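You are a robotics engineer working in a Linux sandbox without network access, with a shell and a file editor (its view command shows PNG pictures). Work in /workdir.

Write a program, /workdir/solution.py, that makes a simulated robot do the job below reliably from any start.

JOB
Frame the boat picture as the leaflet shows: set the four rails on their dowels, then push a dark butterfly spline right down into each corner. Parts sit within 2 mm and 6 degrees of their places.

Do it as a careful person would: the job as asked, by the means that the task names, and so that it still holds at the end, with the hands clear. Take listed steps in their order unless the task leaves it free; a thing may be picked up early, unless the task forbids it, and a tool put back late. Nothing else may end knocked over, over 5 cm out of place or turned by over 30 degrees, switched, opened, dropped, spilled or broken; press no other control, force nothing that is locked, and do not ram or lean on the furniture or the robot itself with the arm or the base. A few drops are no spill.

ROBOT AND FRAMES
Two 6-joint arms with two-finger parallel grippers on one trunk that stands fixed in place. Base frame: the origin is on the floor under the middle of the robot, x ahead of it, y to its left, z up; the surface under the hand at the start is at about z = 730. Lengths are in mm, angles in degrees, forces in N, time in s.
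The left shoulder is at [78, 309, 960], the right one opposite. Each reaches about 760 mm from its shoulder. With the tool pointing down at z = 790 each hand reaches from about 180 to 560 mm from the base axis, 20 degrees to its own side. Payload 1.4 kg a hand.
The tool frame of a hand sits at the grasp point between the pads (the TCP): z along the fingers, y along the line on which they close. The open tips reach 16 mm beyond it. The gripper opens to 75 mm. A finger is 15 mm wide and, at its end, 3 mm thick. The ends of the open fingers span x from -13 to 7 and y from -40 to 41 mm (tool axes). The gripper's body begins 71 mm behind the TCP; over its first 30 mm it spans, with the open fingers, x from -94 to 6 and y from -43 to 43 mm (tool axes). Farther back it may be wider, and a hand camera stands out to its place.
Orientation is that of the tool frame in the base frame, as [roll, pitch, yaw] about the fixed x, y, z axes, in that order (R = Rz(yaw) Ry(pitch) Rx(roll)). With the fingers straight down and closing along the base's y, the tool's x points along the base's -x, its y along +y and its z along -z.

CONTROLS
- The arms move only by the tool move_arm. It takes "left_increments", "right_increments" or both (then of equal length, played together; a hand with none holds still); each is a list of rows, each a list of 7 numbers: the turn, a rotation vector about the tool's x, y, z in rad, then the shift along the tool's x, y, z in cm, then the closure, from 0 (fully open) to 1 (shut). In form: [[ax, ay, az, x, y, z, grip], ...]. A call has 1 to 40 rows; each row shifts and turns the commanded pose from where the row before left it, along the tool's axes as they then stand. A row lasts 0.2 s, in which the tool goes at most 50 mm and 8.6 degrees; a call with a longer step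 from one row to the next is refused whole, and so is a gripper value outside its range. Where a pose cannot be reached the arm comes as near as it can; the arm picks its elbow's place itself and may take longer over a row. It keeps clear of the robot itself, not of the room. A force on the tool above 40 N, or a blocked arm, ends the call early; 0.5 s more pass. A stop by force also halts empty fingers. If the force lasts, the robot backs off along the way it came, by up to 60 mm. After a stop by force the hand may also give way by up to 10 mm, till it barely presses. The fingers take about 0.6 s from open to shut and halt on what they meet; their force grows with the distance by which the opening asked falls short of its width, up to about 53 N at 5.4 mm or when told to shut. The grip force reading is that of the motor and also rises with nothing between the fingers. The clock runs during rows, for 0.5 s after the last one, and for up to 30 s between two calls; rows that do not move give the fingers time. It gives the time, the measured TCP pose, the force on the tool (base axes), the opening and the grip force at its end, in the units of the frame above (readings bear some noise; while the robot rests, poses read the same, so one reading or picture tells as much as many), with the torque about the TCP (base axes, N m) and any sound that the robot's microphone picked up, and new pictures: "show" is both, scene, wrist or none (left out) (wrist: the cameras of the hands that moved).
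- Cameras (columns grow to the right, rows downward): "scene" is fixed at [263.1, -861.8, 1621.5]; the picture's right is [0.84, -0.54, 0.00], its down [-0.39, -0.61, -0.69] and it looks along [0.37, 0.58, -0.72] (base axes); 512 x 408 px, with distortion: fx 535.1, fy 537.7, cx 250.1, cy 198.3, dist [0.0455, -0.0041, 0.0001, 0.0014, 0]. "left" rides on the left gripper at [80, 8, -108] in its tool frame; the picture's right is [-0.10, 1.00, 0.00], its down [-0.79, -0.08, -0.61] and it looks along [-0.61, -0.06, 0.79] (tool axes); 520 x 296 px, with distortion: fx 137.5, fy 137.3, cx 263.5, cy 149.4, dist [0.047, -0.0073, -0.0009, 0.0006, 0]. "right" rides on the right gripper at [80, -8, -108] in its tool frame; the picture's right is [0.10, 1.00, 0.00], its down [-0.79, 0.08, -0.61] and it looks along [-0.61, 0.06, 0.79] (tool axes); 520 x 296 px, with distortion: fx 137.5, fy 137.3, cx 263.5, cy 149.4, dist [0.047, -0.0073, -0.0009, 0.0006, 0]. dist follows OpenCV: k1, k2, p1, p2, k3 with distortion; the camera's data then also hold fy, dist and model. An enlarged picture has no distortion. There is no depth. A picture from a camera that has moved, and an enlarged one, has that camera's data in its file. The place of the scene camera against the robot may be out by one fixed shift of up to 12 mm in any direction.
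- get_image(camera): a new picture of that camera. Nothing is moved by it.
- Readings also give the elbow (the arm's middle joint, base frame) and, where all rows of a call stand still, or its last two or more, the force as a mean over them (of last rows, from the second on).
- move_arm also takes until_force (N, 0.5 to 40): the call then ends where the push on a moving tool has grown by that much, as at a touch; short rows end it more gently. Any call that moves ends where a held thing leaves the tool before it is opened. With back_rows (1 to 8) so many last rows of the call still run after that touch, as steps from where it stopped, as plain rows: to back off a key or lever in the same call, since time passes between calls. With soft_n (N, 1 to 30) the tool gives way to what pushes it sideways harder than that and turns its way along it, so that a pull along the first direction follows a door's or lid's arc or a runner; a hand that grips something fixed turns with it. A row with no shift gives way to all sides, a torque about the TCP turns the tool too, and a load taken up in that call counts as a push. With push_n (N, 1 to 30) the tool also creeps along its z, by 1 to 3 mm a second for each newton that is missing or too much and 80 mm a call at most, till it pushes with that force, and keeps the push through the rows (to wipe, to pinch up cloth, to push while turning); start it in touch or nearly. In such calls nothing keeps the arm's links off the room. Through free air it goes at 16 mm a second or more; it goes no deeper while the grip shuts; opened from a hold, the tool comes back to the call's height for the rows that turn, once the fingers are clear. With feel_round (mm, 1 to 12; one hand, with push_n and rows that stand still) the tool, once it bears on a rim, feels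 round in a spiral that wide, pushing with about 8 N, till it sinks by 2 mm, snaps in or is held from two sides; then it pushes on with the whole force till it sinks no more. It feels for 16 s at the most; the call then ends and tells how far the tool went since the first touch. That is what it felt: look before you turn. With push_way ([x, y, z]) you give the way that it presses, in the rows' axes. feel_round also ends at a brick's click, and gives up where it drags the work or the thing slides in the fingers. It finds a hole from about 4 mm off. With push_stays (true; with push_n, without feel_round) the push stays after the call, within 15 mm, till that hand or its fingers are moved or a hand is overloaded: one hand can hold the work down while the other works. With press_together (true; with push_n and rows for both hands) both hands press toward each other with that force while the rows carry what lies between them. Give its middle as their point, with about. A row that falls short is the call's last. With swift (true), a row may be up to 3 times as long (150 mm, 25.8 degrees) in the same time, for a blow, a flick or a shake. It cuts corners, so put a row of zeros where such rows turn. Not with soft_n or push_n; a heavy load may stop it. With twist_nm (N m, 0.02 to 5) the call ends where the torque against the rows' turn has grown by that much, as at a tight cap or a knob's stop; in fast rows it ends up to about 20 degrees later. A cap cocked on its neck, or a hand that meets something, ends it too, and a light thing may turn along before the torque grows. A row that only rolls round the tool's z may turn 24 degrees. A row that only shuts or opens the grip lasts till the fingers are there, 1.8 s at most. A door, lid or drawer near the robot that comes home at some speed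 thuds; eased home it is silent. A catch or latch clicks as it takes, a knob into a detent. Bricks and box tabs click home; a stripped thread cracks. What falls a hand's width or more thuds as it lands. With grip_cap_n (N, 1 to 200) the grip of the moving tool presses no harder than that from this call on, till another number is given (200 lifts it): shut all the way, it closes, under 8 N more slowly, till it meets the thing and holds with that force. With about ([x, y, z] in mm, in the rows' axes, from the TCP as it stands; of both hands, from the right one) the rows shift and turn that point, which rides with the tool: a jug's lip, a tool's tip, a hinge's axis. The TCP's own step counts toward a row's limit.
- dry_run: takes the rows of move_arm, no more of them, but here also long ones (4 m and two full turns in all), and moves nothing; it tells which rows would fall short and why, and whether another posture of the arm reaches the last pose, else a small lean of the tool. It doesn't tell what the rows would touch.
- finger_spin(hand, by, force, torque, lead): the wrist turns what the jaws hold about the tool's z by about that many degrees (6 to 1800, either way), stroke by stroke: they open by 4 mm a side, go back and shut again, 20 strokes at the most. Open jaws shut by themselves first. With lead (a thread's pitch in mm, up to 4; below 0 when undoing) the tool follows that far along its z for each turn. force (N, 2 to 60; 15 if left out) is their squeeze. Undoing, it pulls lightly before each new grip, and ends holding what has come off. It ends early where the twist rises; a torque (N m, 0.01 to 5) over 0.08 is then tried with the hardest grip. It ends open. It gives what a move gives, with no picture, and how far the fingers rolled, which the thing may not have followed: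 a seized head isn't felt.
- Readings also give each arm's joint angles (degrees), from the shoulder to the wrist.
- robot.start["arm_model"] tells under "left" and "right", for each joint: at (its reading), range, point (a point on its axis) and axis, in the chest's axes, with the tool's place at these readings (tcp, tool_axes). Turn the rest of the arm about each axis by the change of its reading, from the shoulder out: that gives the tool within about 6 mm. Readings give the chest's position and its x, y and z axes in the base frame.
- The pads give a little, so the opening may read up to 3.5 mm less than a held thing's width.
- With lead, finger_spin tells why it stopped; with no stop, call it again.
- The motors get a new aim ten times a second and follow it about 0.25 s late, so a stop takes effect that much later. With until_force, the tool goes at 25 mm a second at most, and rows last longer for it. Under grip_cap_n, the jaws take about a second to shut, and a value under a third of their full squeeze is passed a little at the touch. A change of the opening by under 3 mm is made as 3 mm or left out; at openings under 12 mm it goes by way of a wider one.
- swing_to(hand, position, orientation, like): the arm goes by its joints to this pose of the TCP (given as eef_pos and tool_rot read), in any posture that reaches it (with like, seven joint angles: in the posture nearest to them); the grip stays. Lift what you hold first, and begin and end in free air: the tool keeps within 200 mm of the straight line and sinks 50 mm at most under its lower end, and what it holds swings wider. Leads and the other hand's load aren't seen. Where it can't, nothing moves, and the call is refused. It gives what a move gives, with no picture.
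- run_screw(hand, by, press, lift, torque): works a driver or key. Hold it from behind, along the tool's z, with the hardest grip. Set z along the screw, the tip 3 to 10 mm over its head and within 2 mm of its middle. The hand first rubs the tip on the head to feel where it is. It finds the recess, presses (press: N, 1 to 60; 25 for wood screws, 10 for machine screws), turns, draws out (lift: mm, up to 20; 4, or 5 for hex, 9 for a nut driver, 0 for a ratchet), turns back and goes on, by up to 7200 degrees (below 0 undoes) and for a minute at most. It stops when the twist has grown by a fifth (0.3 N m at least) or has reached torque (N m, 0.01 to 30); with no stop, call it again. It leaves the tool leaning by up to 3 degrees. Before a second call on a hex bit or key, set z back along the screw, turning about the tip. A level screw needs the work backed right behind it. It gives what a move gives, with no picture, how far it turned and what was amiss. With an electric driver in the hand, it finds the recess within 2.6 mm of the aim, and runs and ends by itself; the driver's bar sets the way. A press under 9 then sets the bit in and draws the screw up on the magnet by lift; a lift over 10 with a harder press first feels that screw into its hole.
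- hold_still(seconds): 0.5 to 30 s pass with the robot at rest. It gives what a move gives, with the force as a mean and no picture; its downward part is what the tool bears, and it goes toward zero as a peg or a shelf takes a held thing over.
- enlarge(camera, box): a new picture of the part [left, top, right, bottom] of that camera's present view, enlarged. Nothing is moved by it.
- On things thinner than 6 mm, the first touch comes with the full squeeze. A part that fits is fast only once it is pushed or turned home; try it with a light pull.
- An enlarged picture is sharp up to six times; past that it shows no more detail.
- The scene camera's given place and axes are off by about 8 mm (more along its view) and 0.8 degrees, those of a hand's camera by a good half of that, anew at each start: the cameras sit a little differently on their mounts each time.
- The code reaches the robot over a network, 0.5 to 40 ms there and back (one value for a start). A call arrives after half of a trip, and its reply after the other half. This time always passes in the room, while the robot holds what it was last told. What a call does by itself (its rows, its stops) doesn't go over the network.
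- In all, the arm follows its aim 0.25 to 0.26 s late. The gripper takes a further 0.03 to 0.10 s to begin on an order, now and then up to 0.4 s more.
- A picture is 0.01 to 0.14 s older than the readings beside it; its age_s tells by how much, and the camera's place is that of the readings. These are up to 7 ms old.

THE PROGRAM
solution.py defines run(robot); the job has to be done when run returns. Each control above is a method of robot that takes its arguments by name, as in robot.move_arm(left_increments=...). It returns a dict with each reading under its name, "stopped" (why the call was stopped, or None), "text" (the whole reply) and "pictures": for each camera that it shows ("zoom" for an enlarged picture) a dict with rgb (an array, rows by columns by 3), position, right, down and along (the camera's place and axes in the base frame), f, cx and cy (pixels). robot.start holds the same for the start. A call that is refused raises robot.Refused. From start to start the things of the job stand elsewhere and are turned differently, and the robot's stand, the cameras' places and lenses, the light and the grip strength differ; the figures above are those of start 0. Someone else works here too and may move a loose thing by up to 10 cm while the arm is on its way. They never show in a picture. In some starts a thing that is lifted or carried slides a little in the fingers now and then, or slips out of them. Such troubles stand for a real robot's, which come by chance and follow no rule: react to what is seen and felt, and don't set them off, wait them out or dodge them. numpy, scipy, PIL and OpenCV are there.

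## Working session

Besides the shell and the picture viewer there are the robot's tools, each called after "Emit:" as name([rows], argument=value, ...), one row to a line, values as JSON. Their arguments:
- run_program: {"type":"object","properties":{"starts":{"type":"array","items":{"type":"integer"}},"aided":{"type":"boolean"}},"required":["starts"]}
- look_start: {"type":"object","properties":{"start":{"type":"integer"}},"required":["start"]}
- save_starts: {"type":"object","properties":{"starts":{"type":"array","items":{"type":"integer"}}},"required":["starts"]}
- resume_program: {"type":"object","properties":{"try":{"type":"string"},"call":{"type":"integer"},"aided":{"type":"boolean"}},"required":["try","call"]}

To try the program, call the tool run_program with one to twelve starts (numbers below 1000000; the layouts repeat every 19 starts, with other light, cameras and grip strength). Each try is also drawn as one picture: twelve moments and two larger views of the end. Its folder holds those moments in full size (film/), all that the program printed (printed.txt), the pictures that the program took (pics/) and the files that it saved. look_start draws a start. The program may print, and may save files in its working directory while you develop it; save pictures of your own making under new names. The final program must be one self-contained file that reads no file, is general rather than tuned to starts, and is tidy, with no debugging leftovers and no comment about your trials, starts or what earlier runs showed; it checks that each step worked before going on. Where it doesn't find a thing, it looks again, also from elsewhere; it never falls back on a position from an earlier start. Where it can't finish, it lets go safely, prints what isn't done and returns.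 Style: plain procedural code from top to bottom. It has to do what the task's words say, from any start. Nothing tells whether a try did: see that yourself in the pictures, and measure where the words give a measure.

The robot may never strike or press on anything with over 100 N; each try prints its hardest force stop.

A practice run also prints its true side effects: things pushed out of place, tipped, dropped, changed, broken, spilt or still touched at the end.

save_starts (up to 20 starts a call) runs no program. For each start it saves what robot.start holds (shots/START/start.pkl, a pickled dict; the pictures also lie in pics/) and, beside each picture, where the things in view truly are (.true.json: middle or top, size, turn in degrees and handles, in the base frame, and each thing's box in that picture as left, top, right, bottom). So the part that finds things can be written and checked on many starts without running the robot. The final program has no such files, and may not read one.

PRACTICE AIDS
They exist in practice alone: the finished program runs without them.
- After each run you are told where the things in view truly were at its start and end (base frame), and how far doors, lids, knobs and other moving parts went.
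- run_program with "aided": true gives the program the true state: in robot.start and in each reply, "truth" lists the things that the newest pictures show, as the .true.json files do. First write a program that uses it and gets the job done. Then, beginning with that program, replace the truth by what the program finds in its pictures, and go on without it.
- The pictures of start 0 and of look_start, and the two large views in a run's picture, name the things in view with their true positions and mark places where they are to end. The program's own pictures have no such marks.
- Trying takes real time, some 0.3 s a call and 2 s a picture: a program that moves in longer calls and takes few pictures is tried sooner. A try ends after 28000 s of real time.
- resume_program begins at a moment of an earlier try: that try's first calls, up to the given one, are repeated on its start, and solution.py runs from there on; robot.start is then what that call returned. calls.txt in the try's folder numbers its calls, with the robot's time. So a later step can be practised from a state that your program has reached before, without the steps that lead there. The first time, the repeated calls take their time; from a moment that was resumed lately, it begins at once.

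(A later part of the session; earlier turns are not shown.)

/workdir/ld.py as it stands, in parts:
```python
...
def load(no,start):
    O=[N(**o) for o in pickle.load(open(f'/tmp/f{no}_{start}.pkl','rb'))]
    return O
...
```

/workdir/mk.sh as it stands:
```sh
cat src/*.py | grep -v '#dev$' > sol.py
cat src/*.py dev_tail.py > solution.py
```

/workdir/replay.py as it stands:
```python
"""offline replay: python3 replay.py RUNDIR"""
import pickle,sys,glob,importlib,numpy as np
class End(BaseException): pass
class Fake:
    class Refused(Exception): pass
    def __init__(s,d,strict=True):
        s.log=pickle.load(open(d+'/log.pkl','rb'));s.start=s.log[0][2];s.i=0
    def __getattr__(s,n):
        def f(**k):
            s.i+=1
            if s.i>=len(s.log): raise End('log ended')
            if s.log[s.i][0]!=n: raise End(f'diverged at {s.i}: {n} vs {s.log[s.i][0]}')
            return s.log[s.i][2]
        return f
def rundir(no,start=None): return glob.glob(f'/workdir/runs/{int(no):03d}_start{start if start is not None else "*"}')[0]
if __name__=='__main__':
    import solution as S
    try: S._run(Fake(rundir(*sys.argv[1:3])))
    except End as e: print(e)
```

```bash
cd /workdir; grep -v "settle\|picture\|slide" runs/022_start23/notes.txt | awk '/put in spline/{f=1} f' | cut -c1-170 | head -150
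```

```text
517 put in spline 1
520     in hand 0.87 108 [-0.0, -0.1, -0.1, 0.0, 0.0, -0.1]
522     in hand 0.84 97 [0.0, 0.1, 0.1, -0.1, -0.0, 0.0]
522    line up 2.36 33.92 [-1.1, 2.0, 34.0, 0.0, 0.3, -0.1]
524     in hand 0.82 95 [0.1, 0.1, 0.1, 0.0, -0.1, 0.1]
524    line up 1.33 26.7 [-0.3, 1.3, 26.7, 0.0, 0.2, 0.1]
526     in hand 0.86 101 [0.1, 0.3, 0.4, -0.1, -0.3, 0.3]
526    line up 1.12 22.73 [0.1, 1.1, 22.7, 0.1, 0.0, 0.2]
528     in hand 0.91 106 [0.1, 0.1, 0.2, 0.0, -0.1, 0.2]
528    line up 0.24 19.96 [0.1, 0.1, 20.0, 0.1, -0.1, 0.3]
529    lower [-0.7, 0.9, 10.8, 0.2, -0.2, 0.2] [1.2, 1.2, -2.2] [-1.0, 0.9, 2.2]
530    lower [-0.6, 0.6, 7.8, 0.2, -0.2, 0.2] [1.1, 0.9, -2.0] [-0.7, 0.3, 2.4]
531    lower [-0.6, 0.6, 6.3, 0.2, -0.2, 0.2] [1.1, 0.9, -2.1] [-0.7, 0.5, 3.0]
531    lower [-0.6, 0.6, 6.3, 0.2, -0.2, 0.2] [1.1, 0.9, -2.1] [-0.7, 0.5, 3.0]
531    lower [-0.6, 0.6, 6.3, 0.2, -0.2, 0.2] [1.1, 0.9, -2.1] [-0.7, 0.5, 3.0]
535 inspect spline 1 0.77 136 [0.51, 0.02, 0.05] [0.0, 0.2, 0.0, 1.2, 0.1, 0.2] 26.6
543   pressed [0.2, -0.3, 1.6] 0.23 [-0.5, -1.0, 0.4] [-3.1, -0.2, 2.1]
544   pressed [0.2, -0.2, 0.2] 0.52 [-0.6, -0.9, -2.6] [0.5, -0.9, 2.5]
545   pressed [-0.6, -1.9, -0.7] 1.37 [-0.7, -0.8, -5.6] [2.6, 0.2, 7.3]
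546   pressed [-0.8, -1.9, -1.2] 1.62 [-0.4, -0.1, -8.6] [3.8, 0.8, 10.8]
547   pressed [-1.0, -1.3, -1.9] 2.01 [-0.1, 0.7, -11.6] [0.5, 2.1, 12.9]
548   pressed [-1.1, -1.4, -2.4] 2.4 [0.3, 1.2, -14.6] [-3.5, 3.1, 16.0]
549   pressed [-1.3, -1.5, -2.8] 2.85 [0.7, 1.8, -17.6] [-1.5, 4.2, 20.8]
553 inspect spline 1 0.86 132 [0.54, -0.13, 0.38] [0.0, 0.3, 0.1, 0.0, -1.5, 0.8] 29.35
555   refit spline [1.0, 213, [381.2, 315.2, 743.6], [-2.7, 0.5, -0.1, 0.5, 0.0, -0.2]]
555 pick left spline [381.2, 315.2, 743.6] 0.0 38.0 [-0.0, -2.5, -16.0, -0.0, -0.0, -90.0]
558   refit spline [0.95, 234, [382.3, 317.5, 741.2], [1.2, -2.3, -2.4, 0.2, -0.2, 0.3]]
563   shut 21.1 22.0 [-0.1, 0.0, 0.3] [-5.2, 0.5, 2.9]
565     in hand 0.95 133 [0.1, 0.3, -0.0, 0.2, -0.4, -0.1]
565 put in spline 0
568     in hand 0.99 139 [-0.0, 0.0, 0.1, -0.0, 0.2, 0.1]
570     in hand 0.98 128 [0.0, -0.0, -0.0, -0.1, -0.1, 0.0]
570    line up 0.44 34.04 [-0.3, -0.2, 34.1, -0.4, 0.2, 0.1]
572     in hand 0.9 112 [0.5, 1.9, 2.7, -0.4, -1.2, 0.2]
572    line up 0.79 26.13 [-0.4, -0.6, 26.2, -0.0, 0.2, 0.1]
574     in hand 0.98 117 [0.7, 2.3, 3.6, -1.0, -0.8, 0.8]
574    line up 0.55 22.79 [-0.5, 0.1, 22.8, 0.1, 0.2, 0.1]
576     in hand 1.0 131 [-0.1, -0.5, -0.8, 0.3, 0.1, -0.1]
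576    line up 0.75 20.81 [-0.6, -0.4, 20.8, -0.0, 0.2, 0.0]
578     in hand 1.0 131 [-0.1, -0.3, -0.6, 0.2, 0.0, -0.0]
578    line up 0.83 19.96 [-0.8, -0.4, 20.0, 0.1, -0.0, -0.1]
580     in hand 0.99 130 [-0.1, -0.4, -0.7, 0.2, -0.0, -0.0]
580    line up 0.77 19.16 [-0.8, -0.1, 19.2, 0.1, -0.0, -0.1]
581    lower [-0.7, 0.4, 9.1, 0.3, -0.2, -0.1] [0.4, -0.1, -1.8] [-0.8, -0.1, 2.8]
581    lower [-0.7, 0.4, 9.1, 0.3, -0.2, -0.1] [0.4, -0.1, -1.8] [-0.8, -0.1, 2.8]
582    lower [-0.4, 0.4, 3.2, 0.2, -0.2, -0.1] [0.2, -0.4, -1.2] [-1.0, -0.2, 3.4]
582    lower [-0.4, 0.4, 3.2, 0.2, -0.2, -0.1] [0.2, -0.4, -1.2] [-1.0, -0.2, 3.4]
582    lower [-0.4, 0.4, 3.2, 0.2, -0.2, -0.1] [0.2, -0.4, -1.2] [-1.0, -0.2, 3.4]
586 inspect spline 0 0.89 161 [0.44, 0.37, 0.68] [0.2, 0.1, 0.5, 0.5, -0.9, 0.1] 26.24
595   pressed [0.4, -0.5, 1.5] 0.26 [-0.5, -1.6, -0.3] [-1.8, 0.7, 3.7]
596   pressed [0.1, -0.7, 0.6] 0.4 [-0.7, -1.4, -3.3] [1.6, 0.1, 8.3]
597   pressed [-0.1, -0.2, -0.3] 0.44 [-0.8, -1.1, -6.3] [3.8, -1.8, 17.6]
598   pressed [0.1, 0.3, -0.6] 0.53 [-0.8, -1.0, -9.3] [1.4, -2.2, 20.4]
602 inspect spline 0 0.96 162 [0.36, -0.76, -0.42] [-0.1, 0.1, -0.6, 0.0, 1.0, -0.3] 28.72
605   refit spline [0.99, 201, [351.5, -121.4, 743.0], [-0.1, -1.4, -0.9, 2.1, -0.5, -0.3]]
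605 pick right spline [351.5, -121.4, 743.0] 0.0 38.0 [0.0, -2.5, -16.0, -0.0, -0.0, -90.0]
608   refit spline [0.91, 225, [353.2, -120.3, 740.9], [0.7, -1.9, -2.1, 0.5, 0.1, 0.6]]
615   shut 21.1 22.0 [-0.0, -0.3, 0.3] [-2.4, -0.4, 3.3]
617     in hand 0.91 124 [-0.0, 0.5, 0.6, 0.6, -0.1, -0.2]
617 put in spline 2
620     in hand 0.88 120 [-0.0, 0.1, 0.1, -0.0, 0.1, -0.1]
622     in hand 0.87 112 [0.0, -0.1, -0.1, -0.0, 0.0, 0.2]
622    line up 1.93 33.35 [-1.6, 1.0, 33.4, -0.1, 0.0, -0.3]
624     in hand 0.92 119 [0.0, 0.1, 0.0, 0.1, -0.1, 0.2]
624    line up 1.59 25.39 [-0.9, 1.2, 25.4, 0.1, 0.0, -0.2]
626     in hand 0.91 118 [0.0, 0.1, 0.0, 0.0, -0.1, 0.2]
626    line up 1.01 22.83 [-0.5, 0.8, 22.8, 0.0, 0.0, -0.1]
628     in hand 0.95 122 [-0.1, 0.7, 1.0, -0.3, 0.3, 0.0]
628    line up 1.52 20.17 [-0.2, 1.4, 20.2, 0.3, -0.1, -0.1]
630     in hand 0.97 125 [-0.0, 0.2, 0.3, -0.0, 0.2, 0.1]
630    line up 0.53 18.75 [-0.4, 0.3, 18.8, -0.0, 0.0, 0.0]
631    lower [-0.5, 0.4, 10.0, -0.1, 0.0, -0.1] [0.9, 2.9, -1.4] [0.3, 0.3, 1.8]
632    lower [-0.1, 0.3, 8.3, -0.1, 0.0, 0.0] [1.2, 2.6, -1.7] [-1.8, -1.5, 1.4]
633    lower [-0.1, 0.3, 4.6, -0.1, 0.0, 0.1] [1.1, 2.5, -1.7] [-1.0, -0.2, 2.1]
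633    lower [-0.1, 0.3, 4.6, -0.1, 0.0, 0.1] [1.1, 2.5, -1.7] [-1.0, -0.2, 2.1]
633    lower [-0.1, 0.3, 4.6, -0.1, 0.0, 0.1] [1.1, 2.5, -1.7] [-1.0, -0.2, 2.1]
637 inspect spline 2 0.92 155 [0.26, 0.64, 0.79] [-0.3, -0.0, 0.7, 0.3, -0.4, 0.3] 27.42
645   pressed [-0.6, 0.1, 1.7] 0.31 [0.9, 1.9, 0.4] [-1.1, -2.0, 3.4]
646   pressed [-0.4, 0.3, 1.2] 0.33 [1.2, 1.9, -2.6] [-0.9, -0.7, 8.4]
647   pressed [0.1, -0.5, 0.3] 0.46 [1.3, 1.7, -5.6] [-1.2, 0.0, 12.2]
648   pressed [-0.1, -1.2, 0.1] 0.5 [1.3, 1.9, -8.6] [3.6, 2.5, 16.4]
649   pressed [-0.6, -0.5, -0.6] 0.61 [1.3, 2.4, -11.6] [0.1, 0.4, 19.8]
653 inspect spline 2 0.84 133 [0.56, -0.17, 0.11] [0.2, 0.3, -0.0, 0.5, -0.8, 0.6] 29.7
655   refit spline [1.0, 132, [473.3, -268.7, 751.6], [0.2, 1.9, -0.2, -0.7, 0.6, 0.0]]
655 pick right spline [473.3, -268.7, 751.6] 0.0 38.0 [-0.0, -2.5, -16.0, 0.0, 0.0, -90.0]
658   refit spline [0.94, 233, [473.6, -270.4, 750.7], [0.3, -1.7, -0.8, 0.1, 0.8, -0.6]]
665   shut 21.1 22.0 [2.2, 0.8, -0.4] [-3.5, 0.8, 0.5]
667     in hand 0.94 124 [-0.1, 0.7, 0.5, -0.4, 0.9, 0.1]
667 put in spline 3
670     in hand 0.88 115 [0.1, -0.1, 0.0, 0.1, -0.7, -0.2]
672     in hand 0.81 99 [0.0, -0.1, -0.1, -0.2, -0.2, 0.1]
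672    line up 2.5 32.79 [-1.9, 1.4, 32.8, 0.2, 0.0, -0.6]
674     in hand 0.81 100 [1.4, -9.4, -11.1, -5.8, -1.6, 1.1]
675 put in spline 3
678     in hand 0.84 110 [-0.0, -0.0, -0.0, 0.0, -0.1, 0.1]
680     in hand 0.84 102 [-0.0, 0.2, 0.3, -0.3, 0.1, -0.1]
680    line up 1.14 32.66 [-0.4, 1.0, 32.7, 0.1, -0.1, 0.3]
682     in hand 0.84 103 [0.0, -0.0, -0.1, -0.1, -0.2, 0.2]
682    line up 1.07 27.57 [0.8, 0.5, 27.6, -0.0, -0.4, 0.3]
684     in hand 0.88 107 [0.0, -0.0, 0.0, -0.4, -0.1, 0.2]
684    line up 1.07 23.26 [0.9, 0.4, 23.3, -0.0, -0.5, 0.3]
686     in hand 0.87 106 [0.0, 0.1, 0.0, -0.0, 0.0, 0.0]
686    line up 2.82 19.92 [2.7, -0.3, 20.0, -0.0, -0.3, 0.2]
688     in hand 0.8 98 [0.0, 0.1, 0.3, -0.4, 0.1, -0.1]
688    line up 1.38 17.27 [-0.5, 1.2, 17.3, 0.2, 0.3, -0.3]
690     in hand 0.82 113 [-0.6, 5.8, 6.6, 4.5, 0.6, -0.0]
691 put in spline 3
694     in hand 0.83 108 [0.0, -0.0, -0.0, -0.0, -0.0, 0.0]
696     in hand 0.84 103 [-0.0, -0.0, -0.0, -0.2, -0.0, 0.1]
696    line up 0.89 34.06 [-0.3, 0.8, 34.1, 0.1, 0.1, 0.0]
698     in hand 0.86 106 [0.1, -0.3, -0.5, 0.0, -0.3, 0.3]
698    line up 0.74 27.13 [0.6, 0.4, 27.2, -0.1, -0.4, 0.1]
700     in hand 0.79 84 [0.1, -0.2, -0.2, -0.6, -0.2, 0.2]
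700    line up 0.96 24.04 [0.9, 0.2, 24.1, -0.1, -0.4, 0.0]
702     in hand 0.83 101 [-0.2, 0.8, 1.2, -0.7, 0.2, 0.0]
702    line up 0.59 21.59 [-0.2, 0.6, 21.6, -0.1, -0.2, 0.0]
704     in hand 0.84 103 [0.0, -0.0, -0.0, -0.3, -0.1, 0.2]
704    line up 2.11 19.23 [2.1, -0.4, 19.2, 0.0, -0.0, 0.0]
706     in hand 0.85 105 [0.0, 0.2, 0.3, -0.2, -0.2, 0.2]
706    line up 1.47 16.93 [-1.1, 0.8, 17.0, 0.3, 0.5, 0.0]
708     in hand 0.87 107 [0.0, -0.0, -0.1, 0.2, -0.0, 0.1]
708    line up 3.0 14.87 [-2.5, 1.4, 15.0, 0.4, 0.5, 0.0]
711     in hand 0.8 98 [-0.0, 0.1, 0.1, -0.4, -0.0, 0.1]
711    line up 0.41 23.66 [-0.4, -0.0, 23.7, 0.1, -0.0, -0.0]
713     in hand 0.86 105 [0.0, -0.1, -0.1, -0.1, -0.1, 0.1]
713    line up 1.63 22.98 [-1.6, 0.1, 23.0, -0.1, 0.2, -0.1]
715     in hand 0.83 101 [0.0, -0.0, 0.0, -0.4, -0.1, 0.1]
715    line up 0.75 23.69 [-0.6, -0.3, 23.7, -0.1, 0.1, -0.1]
717     in hand 0.79 95 [-0.7, 2.6, 3.9, -1.2, 0.8, -0.8]
717    line up 0.89 23.56 [0.3, -0.8, 23.6, -0.2, -0.1, -0.1]
719     in hand 0.79 101 [0.9, -10.4, -12.3, -6.9, 0.7, 0.2]
720 put in spline 3
723     in hand 0.85 111 [-0.0, 0.0, 0.0, -0.0, 0.0, -0.0]
725     in hand 0.82 100 [0.0, -0.1, -0.2, -0.1, -0.2, 0.2]
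725    line up 0.8 31.44 [-0.7, -0.3, 31.5, 0.0, -0.1, -0.1]
727     in hand 0.76 94 [0.1, -0.5, -0.7, -0.0, -0.4, 0.2]
727    line up 1.13 26.04 [0.6, -0.9, 26.1, -0.1, -0.3, -0.1]
729     in hand 0.76 94 [0.1, -0.2, -0.3, -0.0, -0.2, 0.2]
729    line up 1.2 24.67 [0.8, -0.8, 24.7, -0.1, -0.2, -0.1]
731     in hand 0.74 94 [2.2, -11.7, -13.5, -8.9, -5.5, 3.9]
732 put in spline 3
735     in hand 0.84 109 [-0.0, 0.0, -0.0, 0.0, -0.1, 0.1]
737     in hand 0.92 112 [0.0, -0.2, -0.3, 0.0, 0.0, 0.0]
737    line up 0.35 34.47 [0.1, 0.3, 34.5, -0.1, -0.2, 0.1]
739     in hand 0.79 96 [-0.7, 2.8, 4.1, -0.8, 1.7, -0.6]
739    line up 0.64 26.46 [0.6, 0.1, 26.5, -0.1, -0.2, 0.1]
741     in hand 0.77 94 [-0.1, 0.6, 1.0, -0.6, 0.3, -0.1]
741    line up 0.58 23.28 [-0.3, 0.5, 23.3, 0.0, -0.2, 0.1]
743     in hand 0.75 94 [1.0, -10.9, -13.1, -6.0, 0.7, -0.0]
744 put in spline 3
```

```bash
cd /workdir; ls -la runs/022_start28/ | head; cat j1.py | head -40; echo ------; cat trk.py | head -40; echo -----; cat tw.py | head -30; echo ----; cat fl.py | head -30; echo; cat grab.py; cat ld.py; cat state.py
```

```text
total 224088
drwxr-xr-x  4 agent agent      4096 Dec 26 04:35 .
drwxr-xr-x 58 agent agent      4096 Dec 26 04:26 ..
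-rw-r--r--  1 agent agent     22364 Jan  1  1970 calls.txt
drwxr-xr-x  2 agent agent      4096 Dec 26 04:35 film
-rw-r--r--  1 agent agent   1444754 Jan  1  1970 film.png
-rw-r--r--  1 agent agent 227767443 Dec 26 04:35 log.pkl
-rw-r--r--  1 agent agent     62051 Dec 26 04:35 notes.txt
drwxr-xr-x  2 agent agent     36864 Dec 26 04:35 pics
-rw-r--r--  1 agent agent        50 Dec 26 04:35 printed.txt
from solution import *
import sys
from replay import rundir
np.set_printoptions(precision=2,suppress=True,linewidth=200,legacy='1.25')
def series(no,start):
    L=pickle.load(open(rundir(no,start)+'/log.pkl','rb'))
    class R: start=L[0][2]
    start_up(R);out=[]
    for i,(n,k,a) in enumerate(L[1:],1):
        if 't' in a: W.now=a
        for h in HANDS:
            if n=='move_arm' and h+'_increments' in k:
                qs=[joints_for(h,W.aim[h])]
                for r in k[h+'_increments']:
                    W.aim[h]=W.aim[h]@from_vector([*np.array(r[3:6])*10,*r[:3]]);qs.append(joints_for(h,W.aim[h]))
                if a['stopped'] or 'push_n' in k: W.aim[h]=read_pose(h)
                out.append((i,h,np.array(qs),read_joints(h),joints_for(h,read_pose(h)),a['t']))
    return out
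if __name__=='__main__':
    O=series(int(sys.argv[2]),int(sys.argv[3]));prev={}
    for i,h,qs,q,q2,t in O:
        if h in prev and any(a<=i<=b for a,b in eval(sys.argv[1])):
            print(i,h[0],len(qs)-1,'dcmd',*[f'{v:6.2f}' for v in qs[-1]-qs[0]],'| dq',*[f'{v:6.2f}' for v in q2-prev[h]],'| err',*[f'{v:5.2f}' for v in q2-qs[-1]])
        prev[h]=q2
------
from xlib import *
from scipy.ndimage import gaussian_filter1d
ANY,DARK,MAT=0,1,2
def tf(T,P): return P@T[:3,:3].T+T[:3,3]
def seg(a,b,step,kind,grp,trim=1.0):
    a=np.array(a,float);b=np.array(b,float);L=np.linalg.norm(b-a);n=max(1,int(round((L-2*trim)/step)))
    s=trim+(np.arange(n)+.5)/n*(L-2*trim);d=(b-a)/L
    return np.c_[a+s[:,None]*d,np.tile(d,(n,1)),np.full(n,kind),np.full(n,grp)]
def loop(poly,z,step,kind,grp,trim=1.0):
    return np.vstack([seg((*poly[i],z),(*poly[(i+1)%len(poly)],z),step,kind,grp,trim) for i in range(len(poly))])
def rect(a,b,c=(0,0)): return np.array([(-a,-b),(a,-b),(a,b),(-a,b)],float)+c
def circ(c,r,z,n,kind,grp):
    t=np.arange(n)*2*np.pi/n
    return np.c_[c[0]+r*np.cos(t),c[1]+r*np.sin(t),np.full(n,z),-np.sin(t),np.cos(t),np.zeros(n),np.full(n,kind),np.full(n,grp)]
def hidden(P,C,poly,z0,z1):
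    d=C-P;L=np.linalg.norm(d,axis=1)
    dz=np.where(abs(d[:,2])<1e-6,1e-6,d[:,2])
    ta=(z0+.05-P[:,2])/dz;tb=(z1-.05-P[:,2])/dz
    t0=np.maximum(np.minimum(ta,tb),0.6/L);t1=np.minimum(np.maximum(ta,tb),1)
    a=P[:,:2]+t0[:,None]*d[:,:2];b=P[:,:2]+t1[:,None]*d[:,:2]
    u=poly[None]-a[:,None];v=np.roll(u,-1,1);e=(b-a)[:,None]
    cr=lambda p,q:p[...,0]*q[...,1]-p[...,1]*q[...,0]
    uv=cr(u,v)
    cross=(cr(e,u)*cr(e,v)<0)&(uv*cr(u-e,v-e)<0)
    inside=(((u[...,1]>0)!=(v[...,1]>0))&(uv*(v[...,1]-u[...,1])>0)).sum(1)%2==1
    return (t1>t0)&(cross.any(1)|inside)
def prep(pic):
    rgb=pic['rgb'].astype(np.float32)
    return dict(img=(rgb/255)**GAM,rgb=pic['rgb'],f=pic['f'],c=np.array([pic['cx'],pic['cy']])+OFF,T=camT(pic),mask=None)
OFF=-0.5;GAM=2.2
def px(v,X): return X[:,:2]/np.maximum(X[:,2:3],1)*v['f']+v['c']
def measure(v,Tco,S,rng):
    X=tf(Tco,S[:,:3]);u=px(v,X);t=px(v,tf(Tco,S[:,:3]+.1*S[:,3:6]))-u
    t/=np.linalg.norm(t,axis=1,keepdims=True)+1e-9;n=np.c_[-t[:,1],t[:,0]]
    R=int(rng)+3;s=np.arange(-R,R+.1,.5);H,W=v['img'].shape[:2]
    ok=(X[:,2]>20)&(u[:,0]>3)&(u[:,0]<W-4)&(u[:,1]>3)&(u[:,1]<H-4)
    prof=0
    for k in(-1,0,1):
        g=((u+k*t)[:,None]+s[None,:,None]*n[:,None]).astype(np.float32)
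        prof=prof+cv2.remap(v['img'],g[...,0],g[...,1],cv2.INTER_LINEAR,borderMode=cv2.BORDER_REPLICATE)/3
-----
import sys,copy
from rp import *
import math
no,start,until=map(int,sys.argv[1:4])
d=rundir(no,start)
sp=importlib.util.spec_from_file_location('old',f'/workdir/ver/{no:03d}.py');S=importlib.util.module_from_spec(sp);sp.loader.exec_module(S)
r=Fake(d);r.log=r.log[:until];W=S.W
tp=S.tow_picture;sl=S.slide;info={}
def slide(hand,shift):
    info['P0']=W.picture.copy();info['t0']=S.tool_pose(hand);sl(hand,shift);info['t1']=S.tool_pose(hand)
def tow(*a):
    info.clear();res=tp(*a)
    if info:
        P0,P1=info['P0'],W.picture;h=S.apply(S.inv(P0),info['t0'][:3,3])[:2]
        h=S.DOWELS[np.linalg.norm(S.DOWELS-h,axis=1).argmin()]
        pull=(S.apply(P1,(*h,0))-S.apply(P0,(*h,0)))[:2]
        y0=S.bearing(P0[:,0]);ask=(S.bearing(h)+y0-S.bearing(pull)+180)%360-180
        turn=(S.bearing(P1[:,0])-y0+180)%360-180
        pred=-ask+2*math.degrees(math.atan(math.tan(math.radians(ask/2))*math.exp(-np.linalg.norm(pull)/110)))
        print(no,start,r.i,'from',P0[:2,3].round(),round(y0),'to',P1[:2,3].round(),'handle',h,'pull',pull.round(),'toolpull',(info['t1']-info['t0'])[:3,3].round(),'askew',round(ask),'turn',round(turn,1),'pred',round(pred,1),'tilt',round(S.tilt(info['t0'][:3,2])),'handturn',round(S.bearing(info['t1'][:,1])-S.bearing(info['t0'][:,1]),1))
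    return res
S.tow_picture=tow;S.slide=slide
try: S._run(r)
except End as e: pass
----
from ld import *
import sys,glob,itertools
for f in sorted(glob.glob('/tmp/f1[78]_*.pkl')):
    no,st=f[6:-4].split('_');O=load(int(no),int(st));print(f)
    G={}
    for o in O:
        if o.what in S.RAILS and o.who in('part_fits','<genexpr>','measure_grip'): G.setdefault((o.call,o.who,len(o.views)),[]).append(o)
    out=[]
    for (c,who,n),g in G.items():
        if n<2: continue
        o=max(g,key=lambda o:o.score)
        if o.score<.6 or (o.held and c%5): continue
        v=use(o)
        r=S.fit(v,edges(o),o.res@S.pose(S.rz(180)),2.4,o.spread,o.blockers)
        out.append(f"{c}{'h' if o.held else 'p' if who=='part_fits' else 'i'}{o.what[0]}:{o.score:.2f}/{r.score:.2f}{'<<<' if r.score>o.score-0.05 else ''}")
    print(' '.join(out))
    del O,G

"""python3 grab.py NO START: keep every fit of a run (views, start pose, result) in /tmp/fNO_START.pkl"""
import sys,copy
from rp import *
no,start,*until=map(int,sys.argv[1:])
d=rundir(no,start)
sp=importlib.util.spec_from_file_location('old',f'/workdir/ver/{no:03d}.py');S=importlib.util.module_from_spec(sp);sp.loader.exec_module(S)
r=Fake(d);r.log=r.log[:until[0]] if until else r.log;out=[];fit=S.fit;V={}
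names={id(S.picture_edges):'picture',id(S.finger_edges):'finger',**{id(e):k for k,e in S.EDGES.items()}}
def spy(views,edges,T,reach,spread=(20,20,20,10,10,10),blockers=(),**k):
    res=fit(views,edges,T,reach,spread,blockers,**k)
    if names[id(edges)]=='finger': return res
    for v in views:
        if id(v.rgb) not in V: V[id(v.rgb)]=(None,{a:b for a,b in vars(v).items() if a!='light'})
    out.append(dict(call=r.i,who=sys._getframe(1).f_code.co_name,what=names[id(edges)],views=[V[id(v.rgb)][1] for v in views],T=T,reach=reach,spread=spread,blockers=blockers,res=res.T,score=res.score,hits=res.hits,
      seated=set(S.W.seated),held=S.W.held and vars(copy.deepcopy(S.W.held)),pic=S.W.picture,mount=dict(S.W.mount),wood=dict(S.W.wood)))
    return res
S.fit=spy
try: S._run(r)
except End as e: print(e)
pickle.dump(out,open(f'/tmp/f{no}_{start}.pkl','wb'))
import solution as S, pickle, numpy as np, cv2, time
from types import SimpleNamespace as N
from sheet import sheet
W=S.W; W.robot=N()
def load(no,start):
    O=[N(**o) for o in pickle.load(open(f'/tmp/f{no}_{start}.pkl','rb'))]
    return O
def use(o):
    W.seated=set(o.seated);W.held=o.held and N(**o.held);W.picture=o.pic;W.mount=o.mount;W.wood=o.wood
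    return [N(**v,light=(v['rgb'].astype(np.float32)/255)**2.2) for v in o.views]
def edges(o): return S.picture_edges if o.what=='picture' else S.EDGES[o.what]
def draw(view,e,T,blockers=(),sc=1.5,crop=None,gain=1):
    im=cv2.resize((255*(view.rgb[...,::-1]/255)**gain).astype(np.uint8),None,fx=sc,fy=sc,interpolation=cv2.INTER_CUBIC)
    if e is not None:
      A=e(view,S.apply(S.inv(T),view.T[:3,3]),False)
      for place,prism in blockers: A=A[~S.hidden(S.apply(S.inv(place)@T,A[:,:3]),S.apply(S.inv(place),view.T[:3,3]),*prism)]
      A,found,n,w=S.find_edges(view,S.inv(view.T)@T,A,2)
      u=S.project(view,S.apply(T,A[:,:3]));er=abs(((found-u)*n).sum(1))
      for p,k in zip(u,(er<1)&(w>0)): cv2.circle(im,tuple(int(x) for x in ((p+.5)*sc-.5)*8),9,(0,255,0) if k else (255,0,255),-1,cv2.LINE_AA,3)
    if crop:
        c=(S.project(view,T[None,:3,3])[0]*sc).astype(int);im=cv2.getRectSubPix(im,(2*crop,2*crop),(float(c[0]),float(c[1])))
    return im
"""state.py RUN START call...: keep W as it is just before those calls; load with from state import get"""
import sys,pickle,importlib.util,copy
from replay import Fake, End, rundir
def get(no,start,call):
    import solution as S
    from types import SimpleNamespace as N
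    S.W.__dict__.update(pickle.load(open(f'/tmp/w_{no}_{start}_{call}.pkl','rb')));S.W.robot=N(i=call)
    if not hasattr(S.W,'straightest'): S.W.straightest={h:getattr(S,'STRAIGHTEST') for h in S.HANDS}
    S.ECHO=True
    return S
if __name__=='__main__':
    no,start,*calls=map(int,sys.argv[1:])
    sp=importlib.util.spec_from_file_location('old',f'/workdir/ver/{no:03d}.py');S=importlib.util.module_from_spec(sp);sp.loader.exec_module(S)
    r=Fake(rundir(no,start));r.log=r.log[:max(calls)+1];c0=S.call
    def call(name,**k):
        if r.i+1 in calls: pickle.dump({a:b for a,b in vars(S.W).items() if a not in('robot','sightings')},open(f'/tmp/w_{no}_{start}_{r.i+1}.pkl','wb'))
        return c0(name,**k)
    S.call=call
    try: S._run(r)
    except End as e: print(e)
```

```bash
cd /workdir; sh mk.sh; timeout 300 python j1.py "[(420,460),(508,570)]" 22 28
```

```text
422 l 3 dcmd  -0.23   0.74   0.55  -1.38  -0.58  -0.21 | dq  -0.23  -0.06   0.70  -1.25  -0.38  -0.00 | err  0.10 -0.13 -0.15  0.37  0.41  0.18
425 l 3 dcmd  -0.07   1.02  -0.05  -0.61  -0.23  -0.10 | dq   0.00   0.42   0.60  -0.88   0.01   0.02 | err  0.17 -0.73  0.51  0.10  0.65  0.30
428 l 2 dcmd  -0.03   0.71  -0.20  -0.25  -0.23  -0.08 | dq  -0.08   1.30  -0.80  -0.20  -0.41  -0.06 | err  0.12 -0.14 -0.10  0.15  0.47  0.32
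431 l 2 dcmd   0.08  -0.14   0.62  -0.49   0.02  -0.07 | dq  -0.03  -0.05   0.92  -0.23  -0.04   0.03 | err  0.01 -0.05  0.20  0.40  0.41  0.41
434 l 2 dcmd   0.11  -0.08   0.46  -0.85   0.05  -0.09 | dq   0.08  -0.08   0.80  -0.93   0.06  -0.04 | err -0.02 -0.05  0.53  0.32  0.42  0.46
437 l 3 dcmd   0.00  -0.90  -1.27   2.17   0.00   0.00 | dq   0.02  -0.43  -1.41   1.27  -0.03  -0.04 | err  0.00  0.42  0.40 -0.58  0.39  0.43
438 l 2 dcmd   0.03   0.49  -0.49   0.30  -0.08  -0.06 | dq  -0.03   0.16  -1.10   0.74  -0.08   0.05 | err -0.05  0.09 -0.21 -0.14  0.39  0.54
441 l 2 dcmd   0.02   0.43   0.17  -0.14  -0.05  -0.10 | dq   0.04   0.14   0.55   0.02   0.04   0.01 | err -0.04 -0.19  0.16  0.01  0.47  0.65
444 l 2 dcmd   0.01   0.17   0.29  -0.54  -0.16  -0.09 | dq  -0.02   0.02   0.37  -0.37  -0.11  -0.52 | err -0.07 -0.34  0.24  0.18  0.52  0.23
447 l 2 dcmd   0.02   0.09   0.29  -0.49  -0.09   0.23 | dq   0.07   0.39   0.36  -0.32  -0.12   0.00 | err -0.02 -0.04  0.30  0.35  0.49  0.00
450 l 2 dcmd   0.03   0.08   0.14  -0.62  -0.02   0.28 | dq   0.10  -0.01   0.05  -0.67  -0.11   0.04 | err  0.05 -0.13  0.21  0.30  0.41 -0.24
453 l 6 dcmd   0.00   0.68   0.75  -1.43   0.00   0.00 | dq  -0.08   0.55   0.08  -0.78  -0.02  -0.09 | err -0.02 -0.25 -0.46  0.95  0.40 -0.33
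454 l 4 dcmd   0.00   0.40   0.36  -0.77   0.00   0.00 | dq   0.07   0.02   0.23  -0.17   0.08   0.08 | err  0.04 -0.64 -0.60  1.55  0.48 -0.25
455 l 5 dcmd  -0.00  -1.84  -2.22   4.06   0.00  -0.00 | dq  -0.01  -0.38  -2.32   2.48  -0.09  -0.03 | err  0.03  0.83 -0.69 -0.03  0.39 -0.28
456 l 3 dcmd   0.14  -0.86  -1.35   2.67   0.54   0.23 | dq   0.02  -0.22  -2.67   3.53   0.11   0.08 | err -0.09  1.47 -2.01  0.83 -0.03 -0.43
460 l 3 dcmd  -0.21   0.26   1.66  -1.97  -0.30   0.04 | dq  -0.26  -0.25   2.51  -1.77  -0.04  -0.01 | err -0.14  0.96 -1.16  1.03  0.22 -0.49
508 l 5 dcmd   0.00  -1.90  -2.08   3.98   0.00   0.00 | dq  -0.02  -0.75  -1.11   1.80  -0.08  -0.03 | err -0.19 -0.38  1.98 -1.58  0.28 -0.04
509 l 3 dcmd  -0.01  -1.14  -2.10   3.54   0.47   0.20 | dq   0.08  -0.76  -3.42   4.60   0.17   0.12 | err -0.09  0.00  0.65 -0.52 -0.02 -0.13
513 l 3 dcmd  -0.92   5.77  -8.78   5.61  -2.36  -0.70 | dq  -0.82   4.72  -7.63   4.77  -1.66  -0.24 | err  0.00 -1.05  1.81 -1.35  0.68  0.33
516 l 3 dcmd  -0.43   2.50  -3.01   1.70  -1.34  -0.64 | dq  -0.49   3.25  -4.36   2.53  -1.39  -0.57 | err -0.06 -0.29  0.45 -0.52  0.63  0.40
519 l 2 dcmd  -0.10  -0.14   0.92  -0.66  -0.47  -0.32 | dq  -0.08  -0.41   2.24  -1.22  -0.52  -0.08 | err -0.04 -0.57  1.77 -1.08  0.58  0.64
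522 l 2 dcmd  -0.01   0.15  -0.04  -0.45  -0.13  -0.20 | dq  -0.01   0.53  -1.65   0.47  -0.13  -0.62 | err -0.03 -0.19  0.16 -0.16  0.59  0.22
525 l 2 dcmd  -0.01  -0.22   0.74  -0.41  -0.02   0.19 | dq   0.04  -0.92   3.17  -1.40   0.08   0.05 | err  0.02 -0.89  2.59 -1.15  0.68  0.08
528 l 3 dcmd  -0.00  -0.48  -2.01   2.49  -0.00  -0.00 | dq  -0.05  -0.38  -2.07   1.74  -0.06  -0.06 | err -0.04 -0.80  2.54 -1.90  0.61  0.02
529 l 2 dcmd  -0.05   0.57  -0.13  -0.24  -0.20   0.18 | dq  -0.13   0.90  -1.93   0.86  -0.37   0.06 | err -0.12 -0.47  0.74 -0.81  0.45 -0.10
532 l 2 dcmd  -0.00   0.25   0.61  -0.63   0.03   0.14 | dq   0.03  -0.02   1.18  -0.24   0.01   0.05 | err -0.08 -0.73  1.31 -0.42  0.43 -0.20
535 l 2 dcmd   0.00   0.02   0.39  -0.87  -0.04   0.09 | dq  -0.00   0.70  -0.44  -0.26   0.00  -0.00 | err -0.08 -0.05  0.47  0.20  0.48 -0.29
538 l 2 dcmd  -0.00  -0.25   0.76  -0.95  -0.09   0.09 | dq  -0.05  -0.21   1.07  -1.14  -0.03  -0.05 | err -0.13 -0.01  0.78  0.01  0.54 -0.43
541 l 3 dcmd  -0.00  -0.45  -2.07   2.52  -0.00  -0.00 | dq   0.13  -0.39  -2.01   1.76   0.01   0.12 | err -0.00  0.05  0.84 -0.75  0.55 -0.31
542 l 2 dcmd  -0.05   0.44   0.13  -0.35   0.03   0.07 | dq  -0.15   0.58  -1.35   0.63  -0.01   0.05 | err -0.11  0.19 -0.63  0.23  0.52 -0.34
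545 l 2 dcmd   0.00   0.01   1.18  -0.86   0.04   0.04 | dq  -0.00  -0.19   2.62  -1.43  -0.05  -0.09 | err -0.11 -0.02  0.81 -0.34  0.43 -0.47
548 l 2 dcmd   0.03  -0.01   0.26  -0.66   0.01   0.07 | dq   0.07   0.22  -1.18  -0.18   0.04   0.05 | err -0.08  0.21 -0.64  0.14  0.46 -0.49
551 l 2 dcmd   0.02  -0.02   0.52  -0.07   0.05   0.08 | dq  -0.05  -0.02   1.22  -0.06  -0.04   0.06 | err -0.15  0.20  0.07  0.16  0.37 -0.51
554 l 2 dcmd   0.05  -0.08   0.41  -0.70   0.02   0.07 | dq   0.05   0.10  -0.18   0.01   0.06  -0.05 | err -0.14  0.38 -0.52  0.87  0.41 -0.63
557 l 2 dcmd   0.02  -0.14   0.54  -0.75  -0.06   0.04 | dq  -0.00  -0.02   0.69  -1.03   0.04  -0.00 | err -0.17  0.50 -0.37  0.58  0.51 -0.67
560 l 3 dcmd   0.00  -0.52  -1.93   2.45   0.00   0.00 | dq  -0.01  -0.82  -0.76   1.23  -0.10   0.08 | err -0.18  0.20  0.80 -0.63  0.41 -0.59
561 l 2 dcmd  -0.00   0.83  -1.12   0.58  -0.07  -0.03 | dq   0.02  -0.04   0.12  -0.02   0.08   0.03 | err -0.16 -0.67  2.04 -1.23  0.55 -0.54
564 l 2 dcmd  -0.01   0.30  -0.06   0.03  -0.11  -0.00 | dq  -0.04   0.61  -1.97   1.01  -0.10  -0.05 | err -0.19 -0.36  0.13 -0.24  0.56 -0.58
567 l 2 dcmd   0.00   0.40   0.35  -0.23  -0.00  -0.01 | dq   0.08   0.32   0.68  -0.42  -0.09   0.09 | err -0.11 -0.44  0.46 -0.43  0.48 -0.49
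570 l 5 dcmd   0.00  -2.85  -0.02   2.88   0.00   0.00 | dq  -0.06  -2.35   0.63   2.15   0.04   0.04 | err -0.17  0.05  1.11 -1.16  0.51 -0.44
```

```bash
cd /workdir; cat > lu.py <<'E'
import sys,pickle,re,numpy as np,glob,gc
for d in sys.argv[1:]:
    L=pickle.load(open(d+'/log.pkl','rb'))
    G=[];hand=None
    for l in open(d+'/notes.txt'):
        w=l.split()
        if w[1]=='pick': hand=w[2];G.append([hand,w[3],[],0,[]])
        if w[1]=='put': G[-1][3]+=1
        if w[1]=='line':
            i=int(w[0])
            while hand+'_joint angles' not in L[i][2]: i-=1
            G[-1][2].append(float(w[3]));G[-1][4].append(L[i][2][hand+'_joint angles'])
    for h,k,b,n,q in G:
        if b: print(d[5:],h,k,'puts',n,'steps',len(b),'med %.2f'%np.median(b),'q',np.median(q,0).round())
    del L;gc.collect()
E
timeout 500 python lu.py runs/022_* runs/017_* runs/018_start15 runs/018_start17 runs/018_start57 > /tmp/lu.txt; python - <<'E'
import re,numpy as np
R=[]
for l in open('/tmp/lu.txt'):
    w=l.replace('[',' ').replace(']',' ').split()
    R.append((float(w[13]),float(w[8]),int(w[6]),int(w[4]),w[2],w[0]))
R.sort()
for lo,hi in((30,42),(42,48),(48,55),(55,65),(65,80),(80,100),(100,150)):
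    r=[x for x in R if lo<=x[0]<hi]
    if r: print(lo,hi,len(r),'med beside',np.mean([x[1] for x in r]).round(2),'steps',np.mean([x[2] for x in r]).round(1),'puts',np.mean([x[3] for x in r]).round(2))
for x in R:
    if x[2]>14: print(x)
E
```

```text
30 42 3 med beside 1.59 steps 29.0 puts 3.0
42 48 6 med beside 1.52 steps 11.5 puts 1.33
48 55 13 med beside 1.51 steps 10.3 puts 1.23
55 65 8 med beside 1.18 steps 10.1 puts 1.75
65 80 16 med beside 1.14 steps 11.2 puts 1.62
80 100 43 med beside 1.2 steps 6.7 puts 1.12
100 150 33 med beside 1.18 steps 6.8 puts 1.18
(38.0, 2.26, 73, 7, 'short', '022_start28')
(44.0, 1.71, 15, 1, 'spline', '022_start87')
(46.0, 1.29, 22, 2, 'spline', '017_start32')
(49.0, 2.1, 24, 2, 'short', '018_start57')
(50.0, 1.5, 22, 2, 'spline', '022_start43')
(51.0, 1.78, 17, 1, 'long', '018_start15')
(62.0, 0.95, 33, 7, 'spline', '022_start23')
(68.0, 1.19, 28, 4, 'short', '017_start39')
(68.0, 1.46, 54, 7, 'short', '018_start15')
(80.0, 1.53, 23, 2, 'long', '022_start33')
(96.0, 1.08, 16, 3, 'short', '017_start32')
(103.0, 1.28, 15, 1, 'short', '017_start39')
(117.0, 1.28, 16, 4, 'spline', '018_start15')
```

```bash
cd /workdir; for r in 018_start15 017_start39; do echo == $r; grep -v "settle\|picture\|in hand\|slide" runs/$r/notes.txt | awk '/put in short/{f=1} /put in spline/{f=0} f' | grep -v "line up" | cut -c1-170 | head -70; done
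```

```text
== 018_start15
443 put in short 1
463    lower [0.1, -0.9, 9.5, -0.1, 0.0, -0.2] [-1.0, 1.5, 0.8] [0.1, 0.3, 2.4]
464    lower [0.1, -1.0, 8.1, -0.1, 0.0, -0.1] [-1.0, 1.6, 0.7] [0.1, 1.1, 1.0]
465    lower [-0.0, -1.0, 0.2, -0.1, 0.0, -0.1] [-0.9, 1.7, 0.0] [-1.0, 1.0, 2.8]
465    lower [-0.0, -1.0, 0.2, -0.1, 0.0, -0.1] [-0.9, 1.7, 0.0] [-1.0, 1.0, 2.8]
465    lower [-0.0, -1.0, 0.2, -0.1, 0.0, -0.1] [-0.9, 1.7, 0.0] [-1.0, 1.0, 2.8]
470 inspect short 1 0.98 246 [0.11, -0.05, -0.02] [0.1, 0.0, -0.0, 0.2, -0.0, 0.0] 27.95
474   refit short [0.99, 257, [568.4, -355.7, 745.6], [0.8, -2.2, 1.9, -9.3, 0.0, -0.2]]
474 pick right short [568.4, -355.7, 745.6] 0.0 44.0 [2.5, 0.0, -12.7, -0.0, -0.2, -0.0]
478   refit short [0.97, 238, [568.9, -354.5, 745.5], [-1.2, 0.4, -0.1, -0.2, 0.0, 0.1]]
486   shut 27.0 28.0 [1.9, -1.6, 0.7] [-9.9, 0.8, 1.1]
489 put in short 0
531    lower [-0.4, 0.4, 13.2, -0.1, 0.3, -0.3] [-0.3, -2.0, -2.8] [-0.6, -0.9, 4.7]
532    lower [-0.1, 0.3, 12.2, -0.1, 0.2, -0.3] [0.0, -2.0, -7.0] [-2.1, -1.5, 9.1]
533 put in short 0
556    lower [0.9, -0.4, 12.5, -0.1, 0.2, 0.2] [-0.2, -2.1, -4.2] [0.5, 1.0, 7.5]
557    lower [1.0, -0.1, 9.4, 0.0, -0.0, 0.2] [-0.2, -1.8, -5.6] [-5.3, -1.9, 8.3]
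558    lower [2.8, -0.7, 6.1, -0.2, -0.4, 0.4] [1.6, -2.1, -12.1] [-2.7, -1.5, 20.9]
558    lower [2.8, -0.7, 6.1, -0.2, -0.4, 0.4] [1.6, -2.1, -12.1] [-2.7, -1.5, 20.9]
558    lower [2.8, -0.7, 6.1, -0.2, -0.4, 0.4] [1.6, -2.1, -12.1] [-2.7, -1.5, 20.9]
559 put in short 0
576    lower [2.7, 0.3, 14.0, 0.1, -0.6, -0.1] [-0.5, -1.3, -3.6] [-2.0, -0.6, 4.6]
577    lower [2.4, 0.3, 12.5, 0.1, -0.7, -0.2] [-0.8, -1.4, -8.1] [-3.1, -3.4, 12.8]
578 put in short 0
595    lower [0.1, -0.2, 13.9, 0.0, -0.1, -0.2] [-0.3, -2.3, -3.5] [-0.1, 0.7, 5.8]
596    lower [1.0, -1.0, 11.9, 0.1, -0.2, -0.1] [0.7, -2.9, -7.5] [-0.6, -0.9, 9.7]
597 put in short 0
626    lower [2.4, 0.0, 13.0, 0.6, -0.5, 0.1] [-0.7, -3.5, -4.2] [-0.4, -0.3, 5.2]
627    lower [2.8, -0.4, 11.8, 0.6, -0.6, 0.1] [-0.2, -3.9, -8.0] [-0.8, -0.4, 13.5]
628 put in short 0
673    lower [1.0, -0.3, 13.7, -0.3, -0.2, -0.0] [-0.5, -1.9, -3.2] [-3.3, -2.5, 4.3]
674    lower [1.2, 0.0, 11.8, -0.3, -0.3, -0.1] [-0.4, -1.5, -6.9] [-1.4, -1.3, 11.1]
675 put in short 0
701    lower [0.2, -0.3, 10.3, 0.4, 0.2, 0.0] [-0.4, -3.6, -1.3] [-4.7, -2.0, 1.4]
702    lower [-0.3, -0.7, 8.0, 0.4, 0.3, 0.1] [-0.8, -4.1, -1.3] [-2.3, -0.2, 0.9]
703    lower [0.1, -0.5, 0.0, 0.4, 0.2, 0.0] [-0.4, -3.9, -1.8] [4.3, 2.9, 5.3]
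703    lower [0.1, -0.5, 0.0, 0.4, 0.2, 0.0] [-0.4, -3.9, -1.8] [4.3, 2.9, 5.3]
703    lower [0.1, -0.5, 0.0, 0.4, 0.2, 0.0] [-0.4, -3.9, -1.8] [4.3, 2.9, 5.3]
708 inspect short 0 0.98 240 [0.13, -0.14, -0.04] [-0.1, 0.0, -0.1, 0.2, -0.1, -0.0] 22.57
711   refit spline [0.0, 0, [463.4, 368.4, 752.8], [0.0, 0.0, 0.0, 0.0, 0.0, 0.0]]
713   refit spline [0.01, 2, [464.2, 363.9, 752.8], [-3.5, -3.1, 0.0, -0.0, 0.0, 0.0]]
747   refit spline [1.0, 90, [383.8, 361.5, 742.9], [-2.8, 2.4, -4.1, 14.2, -87.8, 10.8]]
747 survey [['spline', 413.0, -201.0, 743.0, 1.0], ['spline', 342.0, -322.0, 745.0, 1.0], ['spline', 474.0, 230.0, 752.0, 0.99], ['spline', 417.0, 230.0, 747.0, 0], ['spl
749   refit spline [1.0, 100, [384.2, 362.0, 743.4], [0.5, 0.4, -0.6, -0.0, -0.9, -0.7]]
749 pick left spline [384.2, 362.0, 743.4] 25.0 29.0 [14.4, -0.0, 2.0, 0.0, 0.1, -0.0]
752   refit spline [0.88, 157, [383.6, 361.1, 742.8], [-0.5, -0.7, 0.8, -0.0, 0.7, -0.7]]
757   shut 11.5 13.0 [-0.2, 0.6, 1.0] [-3.1, -0.8, 2.0]
763 set down [360.0, 425.0, 743.8] 11.93
772   refit spline [0.24, 60, [361.4, 424.1, 743.7], [-0.2, 1.1, 1.4, 1.3, -7.5, -1.8]]
774   refit spline [0.19, 48, [363.9, 423.7, 744.9], [-1.3, 3.2, 0.1, -1.6, -0.9, -1.3]]
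778   refit spline [0.03, 7, [472.6, 226.7, 752.4], [-3.4, -1.1, 0.6, -0.2, 0.5, -3.2]]
780   refit spline [0.1, 22, [473.9, 226.7, 752.5], [-2.5, -2.2, 0.7, 0.6, 0.8, 0.1]]
785   refit spline [0.99, 131, [413.8, -200.7, 742.5], [-0.6, 0.1, -0.3, 0.4, -1.0, -0.4]]
785 pick right spline [413.8, -200.7, 742.5] 0.0 38.0 [0.0, -2.5, -16.0, -0.0, -0.0, -90.0]
788   refit spline [0.83, 178, [414.9, -198.8, 741.7], [-0.9, -2.0, -0.8, 0.2, -0.3, 0.4]]
793   shut 20.7 22.0 [1.2, -0.2, 0.3] [-4.1, -1.0, 1.0]
== 017_start39
493 put in short 1
544    lower [-0.1, -0.8, 10.2, 0.0, -0.2, 0.2] [0.3, 0.6, -1.9] [-1.0, 0.1, 2.3]
545    lower [-0.1, -0.5, 8.0, 0.0, -0.2, 0.2] [0.3, 0.3, -1.9] [-0.7, 0.5, 2.9]
546    lower [0.0, -0.4, 1.2, 0.0, -0.1, 0.3] [0.2, 0.4, -3.6] [-0.5, 0.1, 6.9]
547    lower [0.0, 0.1, 0.9, 0.0, -0.1, 0.4] [0.3, -0.1, -5.0] [-0.4, 1.0, 9.8]
547    lower [0.0, 0.1, 0.9, 0.0, -0.1, 0.4] [0.3, -0.1, -5.0] [-0.4, 1.0, 9.8]
552 inspect short 1 0.98 243 [0.43, -0.61, -0.46] [0.4, -0.1, -0.5, -0.0, -0.1, 0.1] 27.98
556   refit short [1.0, 208, [506.3, -258.3, 745.5], [-1.9, 2.5, -0.8, -0.4, 0.1, -0.0]]
556 pick right short [506.3, -258.3, 745.5] 0.0 44.0 [2.4, -0.0, -12.7, -0.0, 0.3, 0.0]
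560   refit short [0.98, 238, [507.5, -258.9, 746.1], [-0.6, -1.3, 0.6, 0.3, 0.3, 0.0]]
566   shut 26.9 28.0 [-0.7, 0.3, -0.2] [0.4, 0.2, 1.7]
569 put in short 0
586    lower [0.5, -0.1, 13.6, 0.2, -0.2, 0.1] [-3.4, -0.1, -3.2] [0.2, 0.4, 6.7]
587    lower [1.0, 0.7, 10.0, 0.2, -0.3, 0.1] [-3.0, 0.7, -5.2] [-2.1, -1.7, 8.8]
588    lower [2.4, -0.1, 6.2, -0.2, -0.8, 0.3] [-1.6, 0.0, -11.4] [-3.5, -2.1, 20.9]
588    lower [2.4, -0.1, 6.2, -0.2, -0.8, 0.3] [-1.6, 0.0, -11.4] [-3.5, -2.1, 20.9]
588    lower [2.4, -0.1, 6.2, -0.2, -0.8, 0.3] [-1.6, 0.0, -11.4] [-3.5, -2.1, 20.9]
589 put in short 0
606    lower [1.4, 1.2, 13.6, 0.2, -0.7, -0.0] [-4.0, 0.6, -1.9] [-5.8, -2.8, 6.6]
607    lower [1.3, 1.0, 12.5, 0.2, -0.7, -0.0] [-4.1, 0.3, -6.4] [-3.9, -2.0, 11.9]
608 put in short 0
663    lower [0.3, -1.0, 13.5, -0.1, 0.0, 0.1] [-3.9, 0.2, -1.9] [0.1, 0.6, 6.0]
664    lower [0.9, -0.9, 11.0, -0.1, 0.0, 0.1] [-3.3, 0.3, -4.9] [-1.4, -0.9, 9.1]
665    lower [1.5, -1.1, 6.1, -0.1, -0.4, 0.1] [-2.8, 0.0, -10.0] [-2.4, -2.3, 18.2]
665    lower [1.5, -1.1, 6.1, -0.1, -0.4, 0.1] [-2.8, 0.0, -10.0] [-2.4, -2.3, 18.2]
665    lower [1.5, -1.1, 6.1, -0.1, -0.4, 0.1] [-2.8, 0.0, -10.0] [-2.4, -2.3, 18.2]
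666 put in short 0
683    lower [-0.1, -0.3, 13.2, 0.1, -0.1, 0.1] [-4.0, -0.9, -0.7] [-1.8, -1.0, 1.9]
684    lower [-0.2, -0.4, 8.0, -0.0, -0.2, -0.1] [-4.2, -1.0, -0.8] [-1.6, -1.0, 1.4]
685    lower [0.6, -0.2, 0.7, -0.1, -0.2, 0.0] [-3.4, -0.8, -1.9] [0.3, 1.2, 5.9]
685    lower [0.6, -0.2, 0.7, -0.1, -0.2, 0.0] [-3.4, -0.8, -1.9] [0.3, 1.2, 5.9]
685    lower [0.6, -0.2, 0.7, -0.1, -0.2, 0.0] [-3.4, -0.8, -1.9] [0.3, 1.2, 5.9]
690 inspect short 0 0.96 231 [0.06, 0.04, 0.05] [0.0, 0.0, 0.0, 0.1, -0.0, 0.0] 19.03
693   refit spline [0.99, 131, [450.4, 401.3, 751.0], [-0.9, -1.7, -1.2, 0.1, -0.5, -0.0]]
693 pick left spline [450.4, 401.3, 751.0] 0.0 38.0 [0.0, -2.5, -16.0, -0.0, -0.0, -90.0]
696   refit spline [0.94, 202, [451.3, 401.3, 751.4], [-0.1, -0.9, 0.4, -0.0, -0.1, 0.1]]
702   shut 20.9 22.0 [1.9, 0.4, 0.4] [-6.1, -1.5, 1.0]
```

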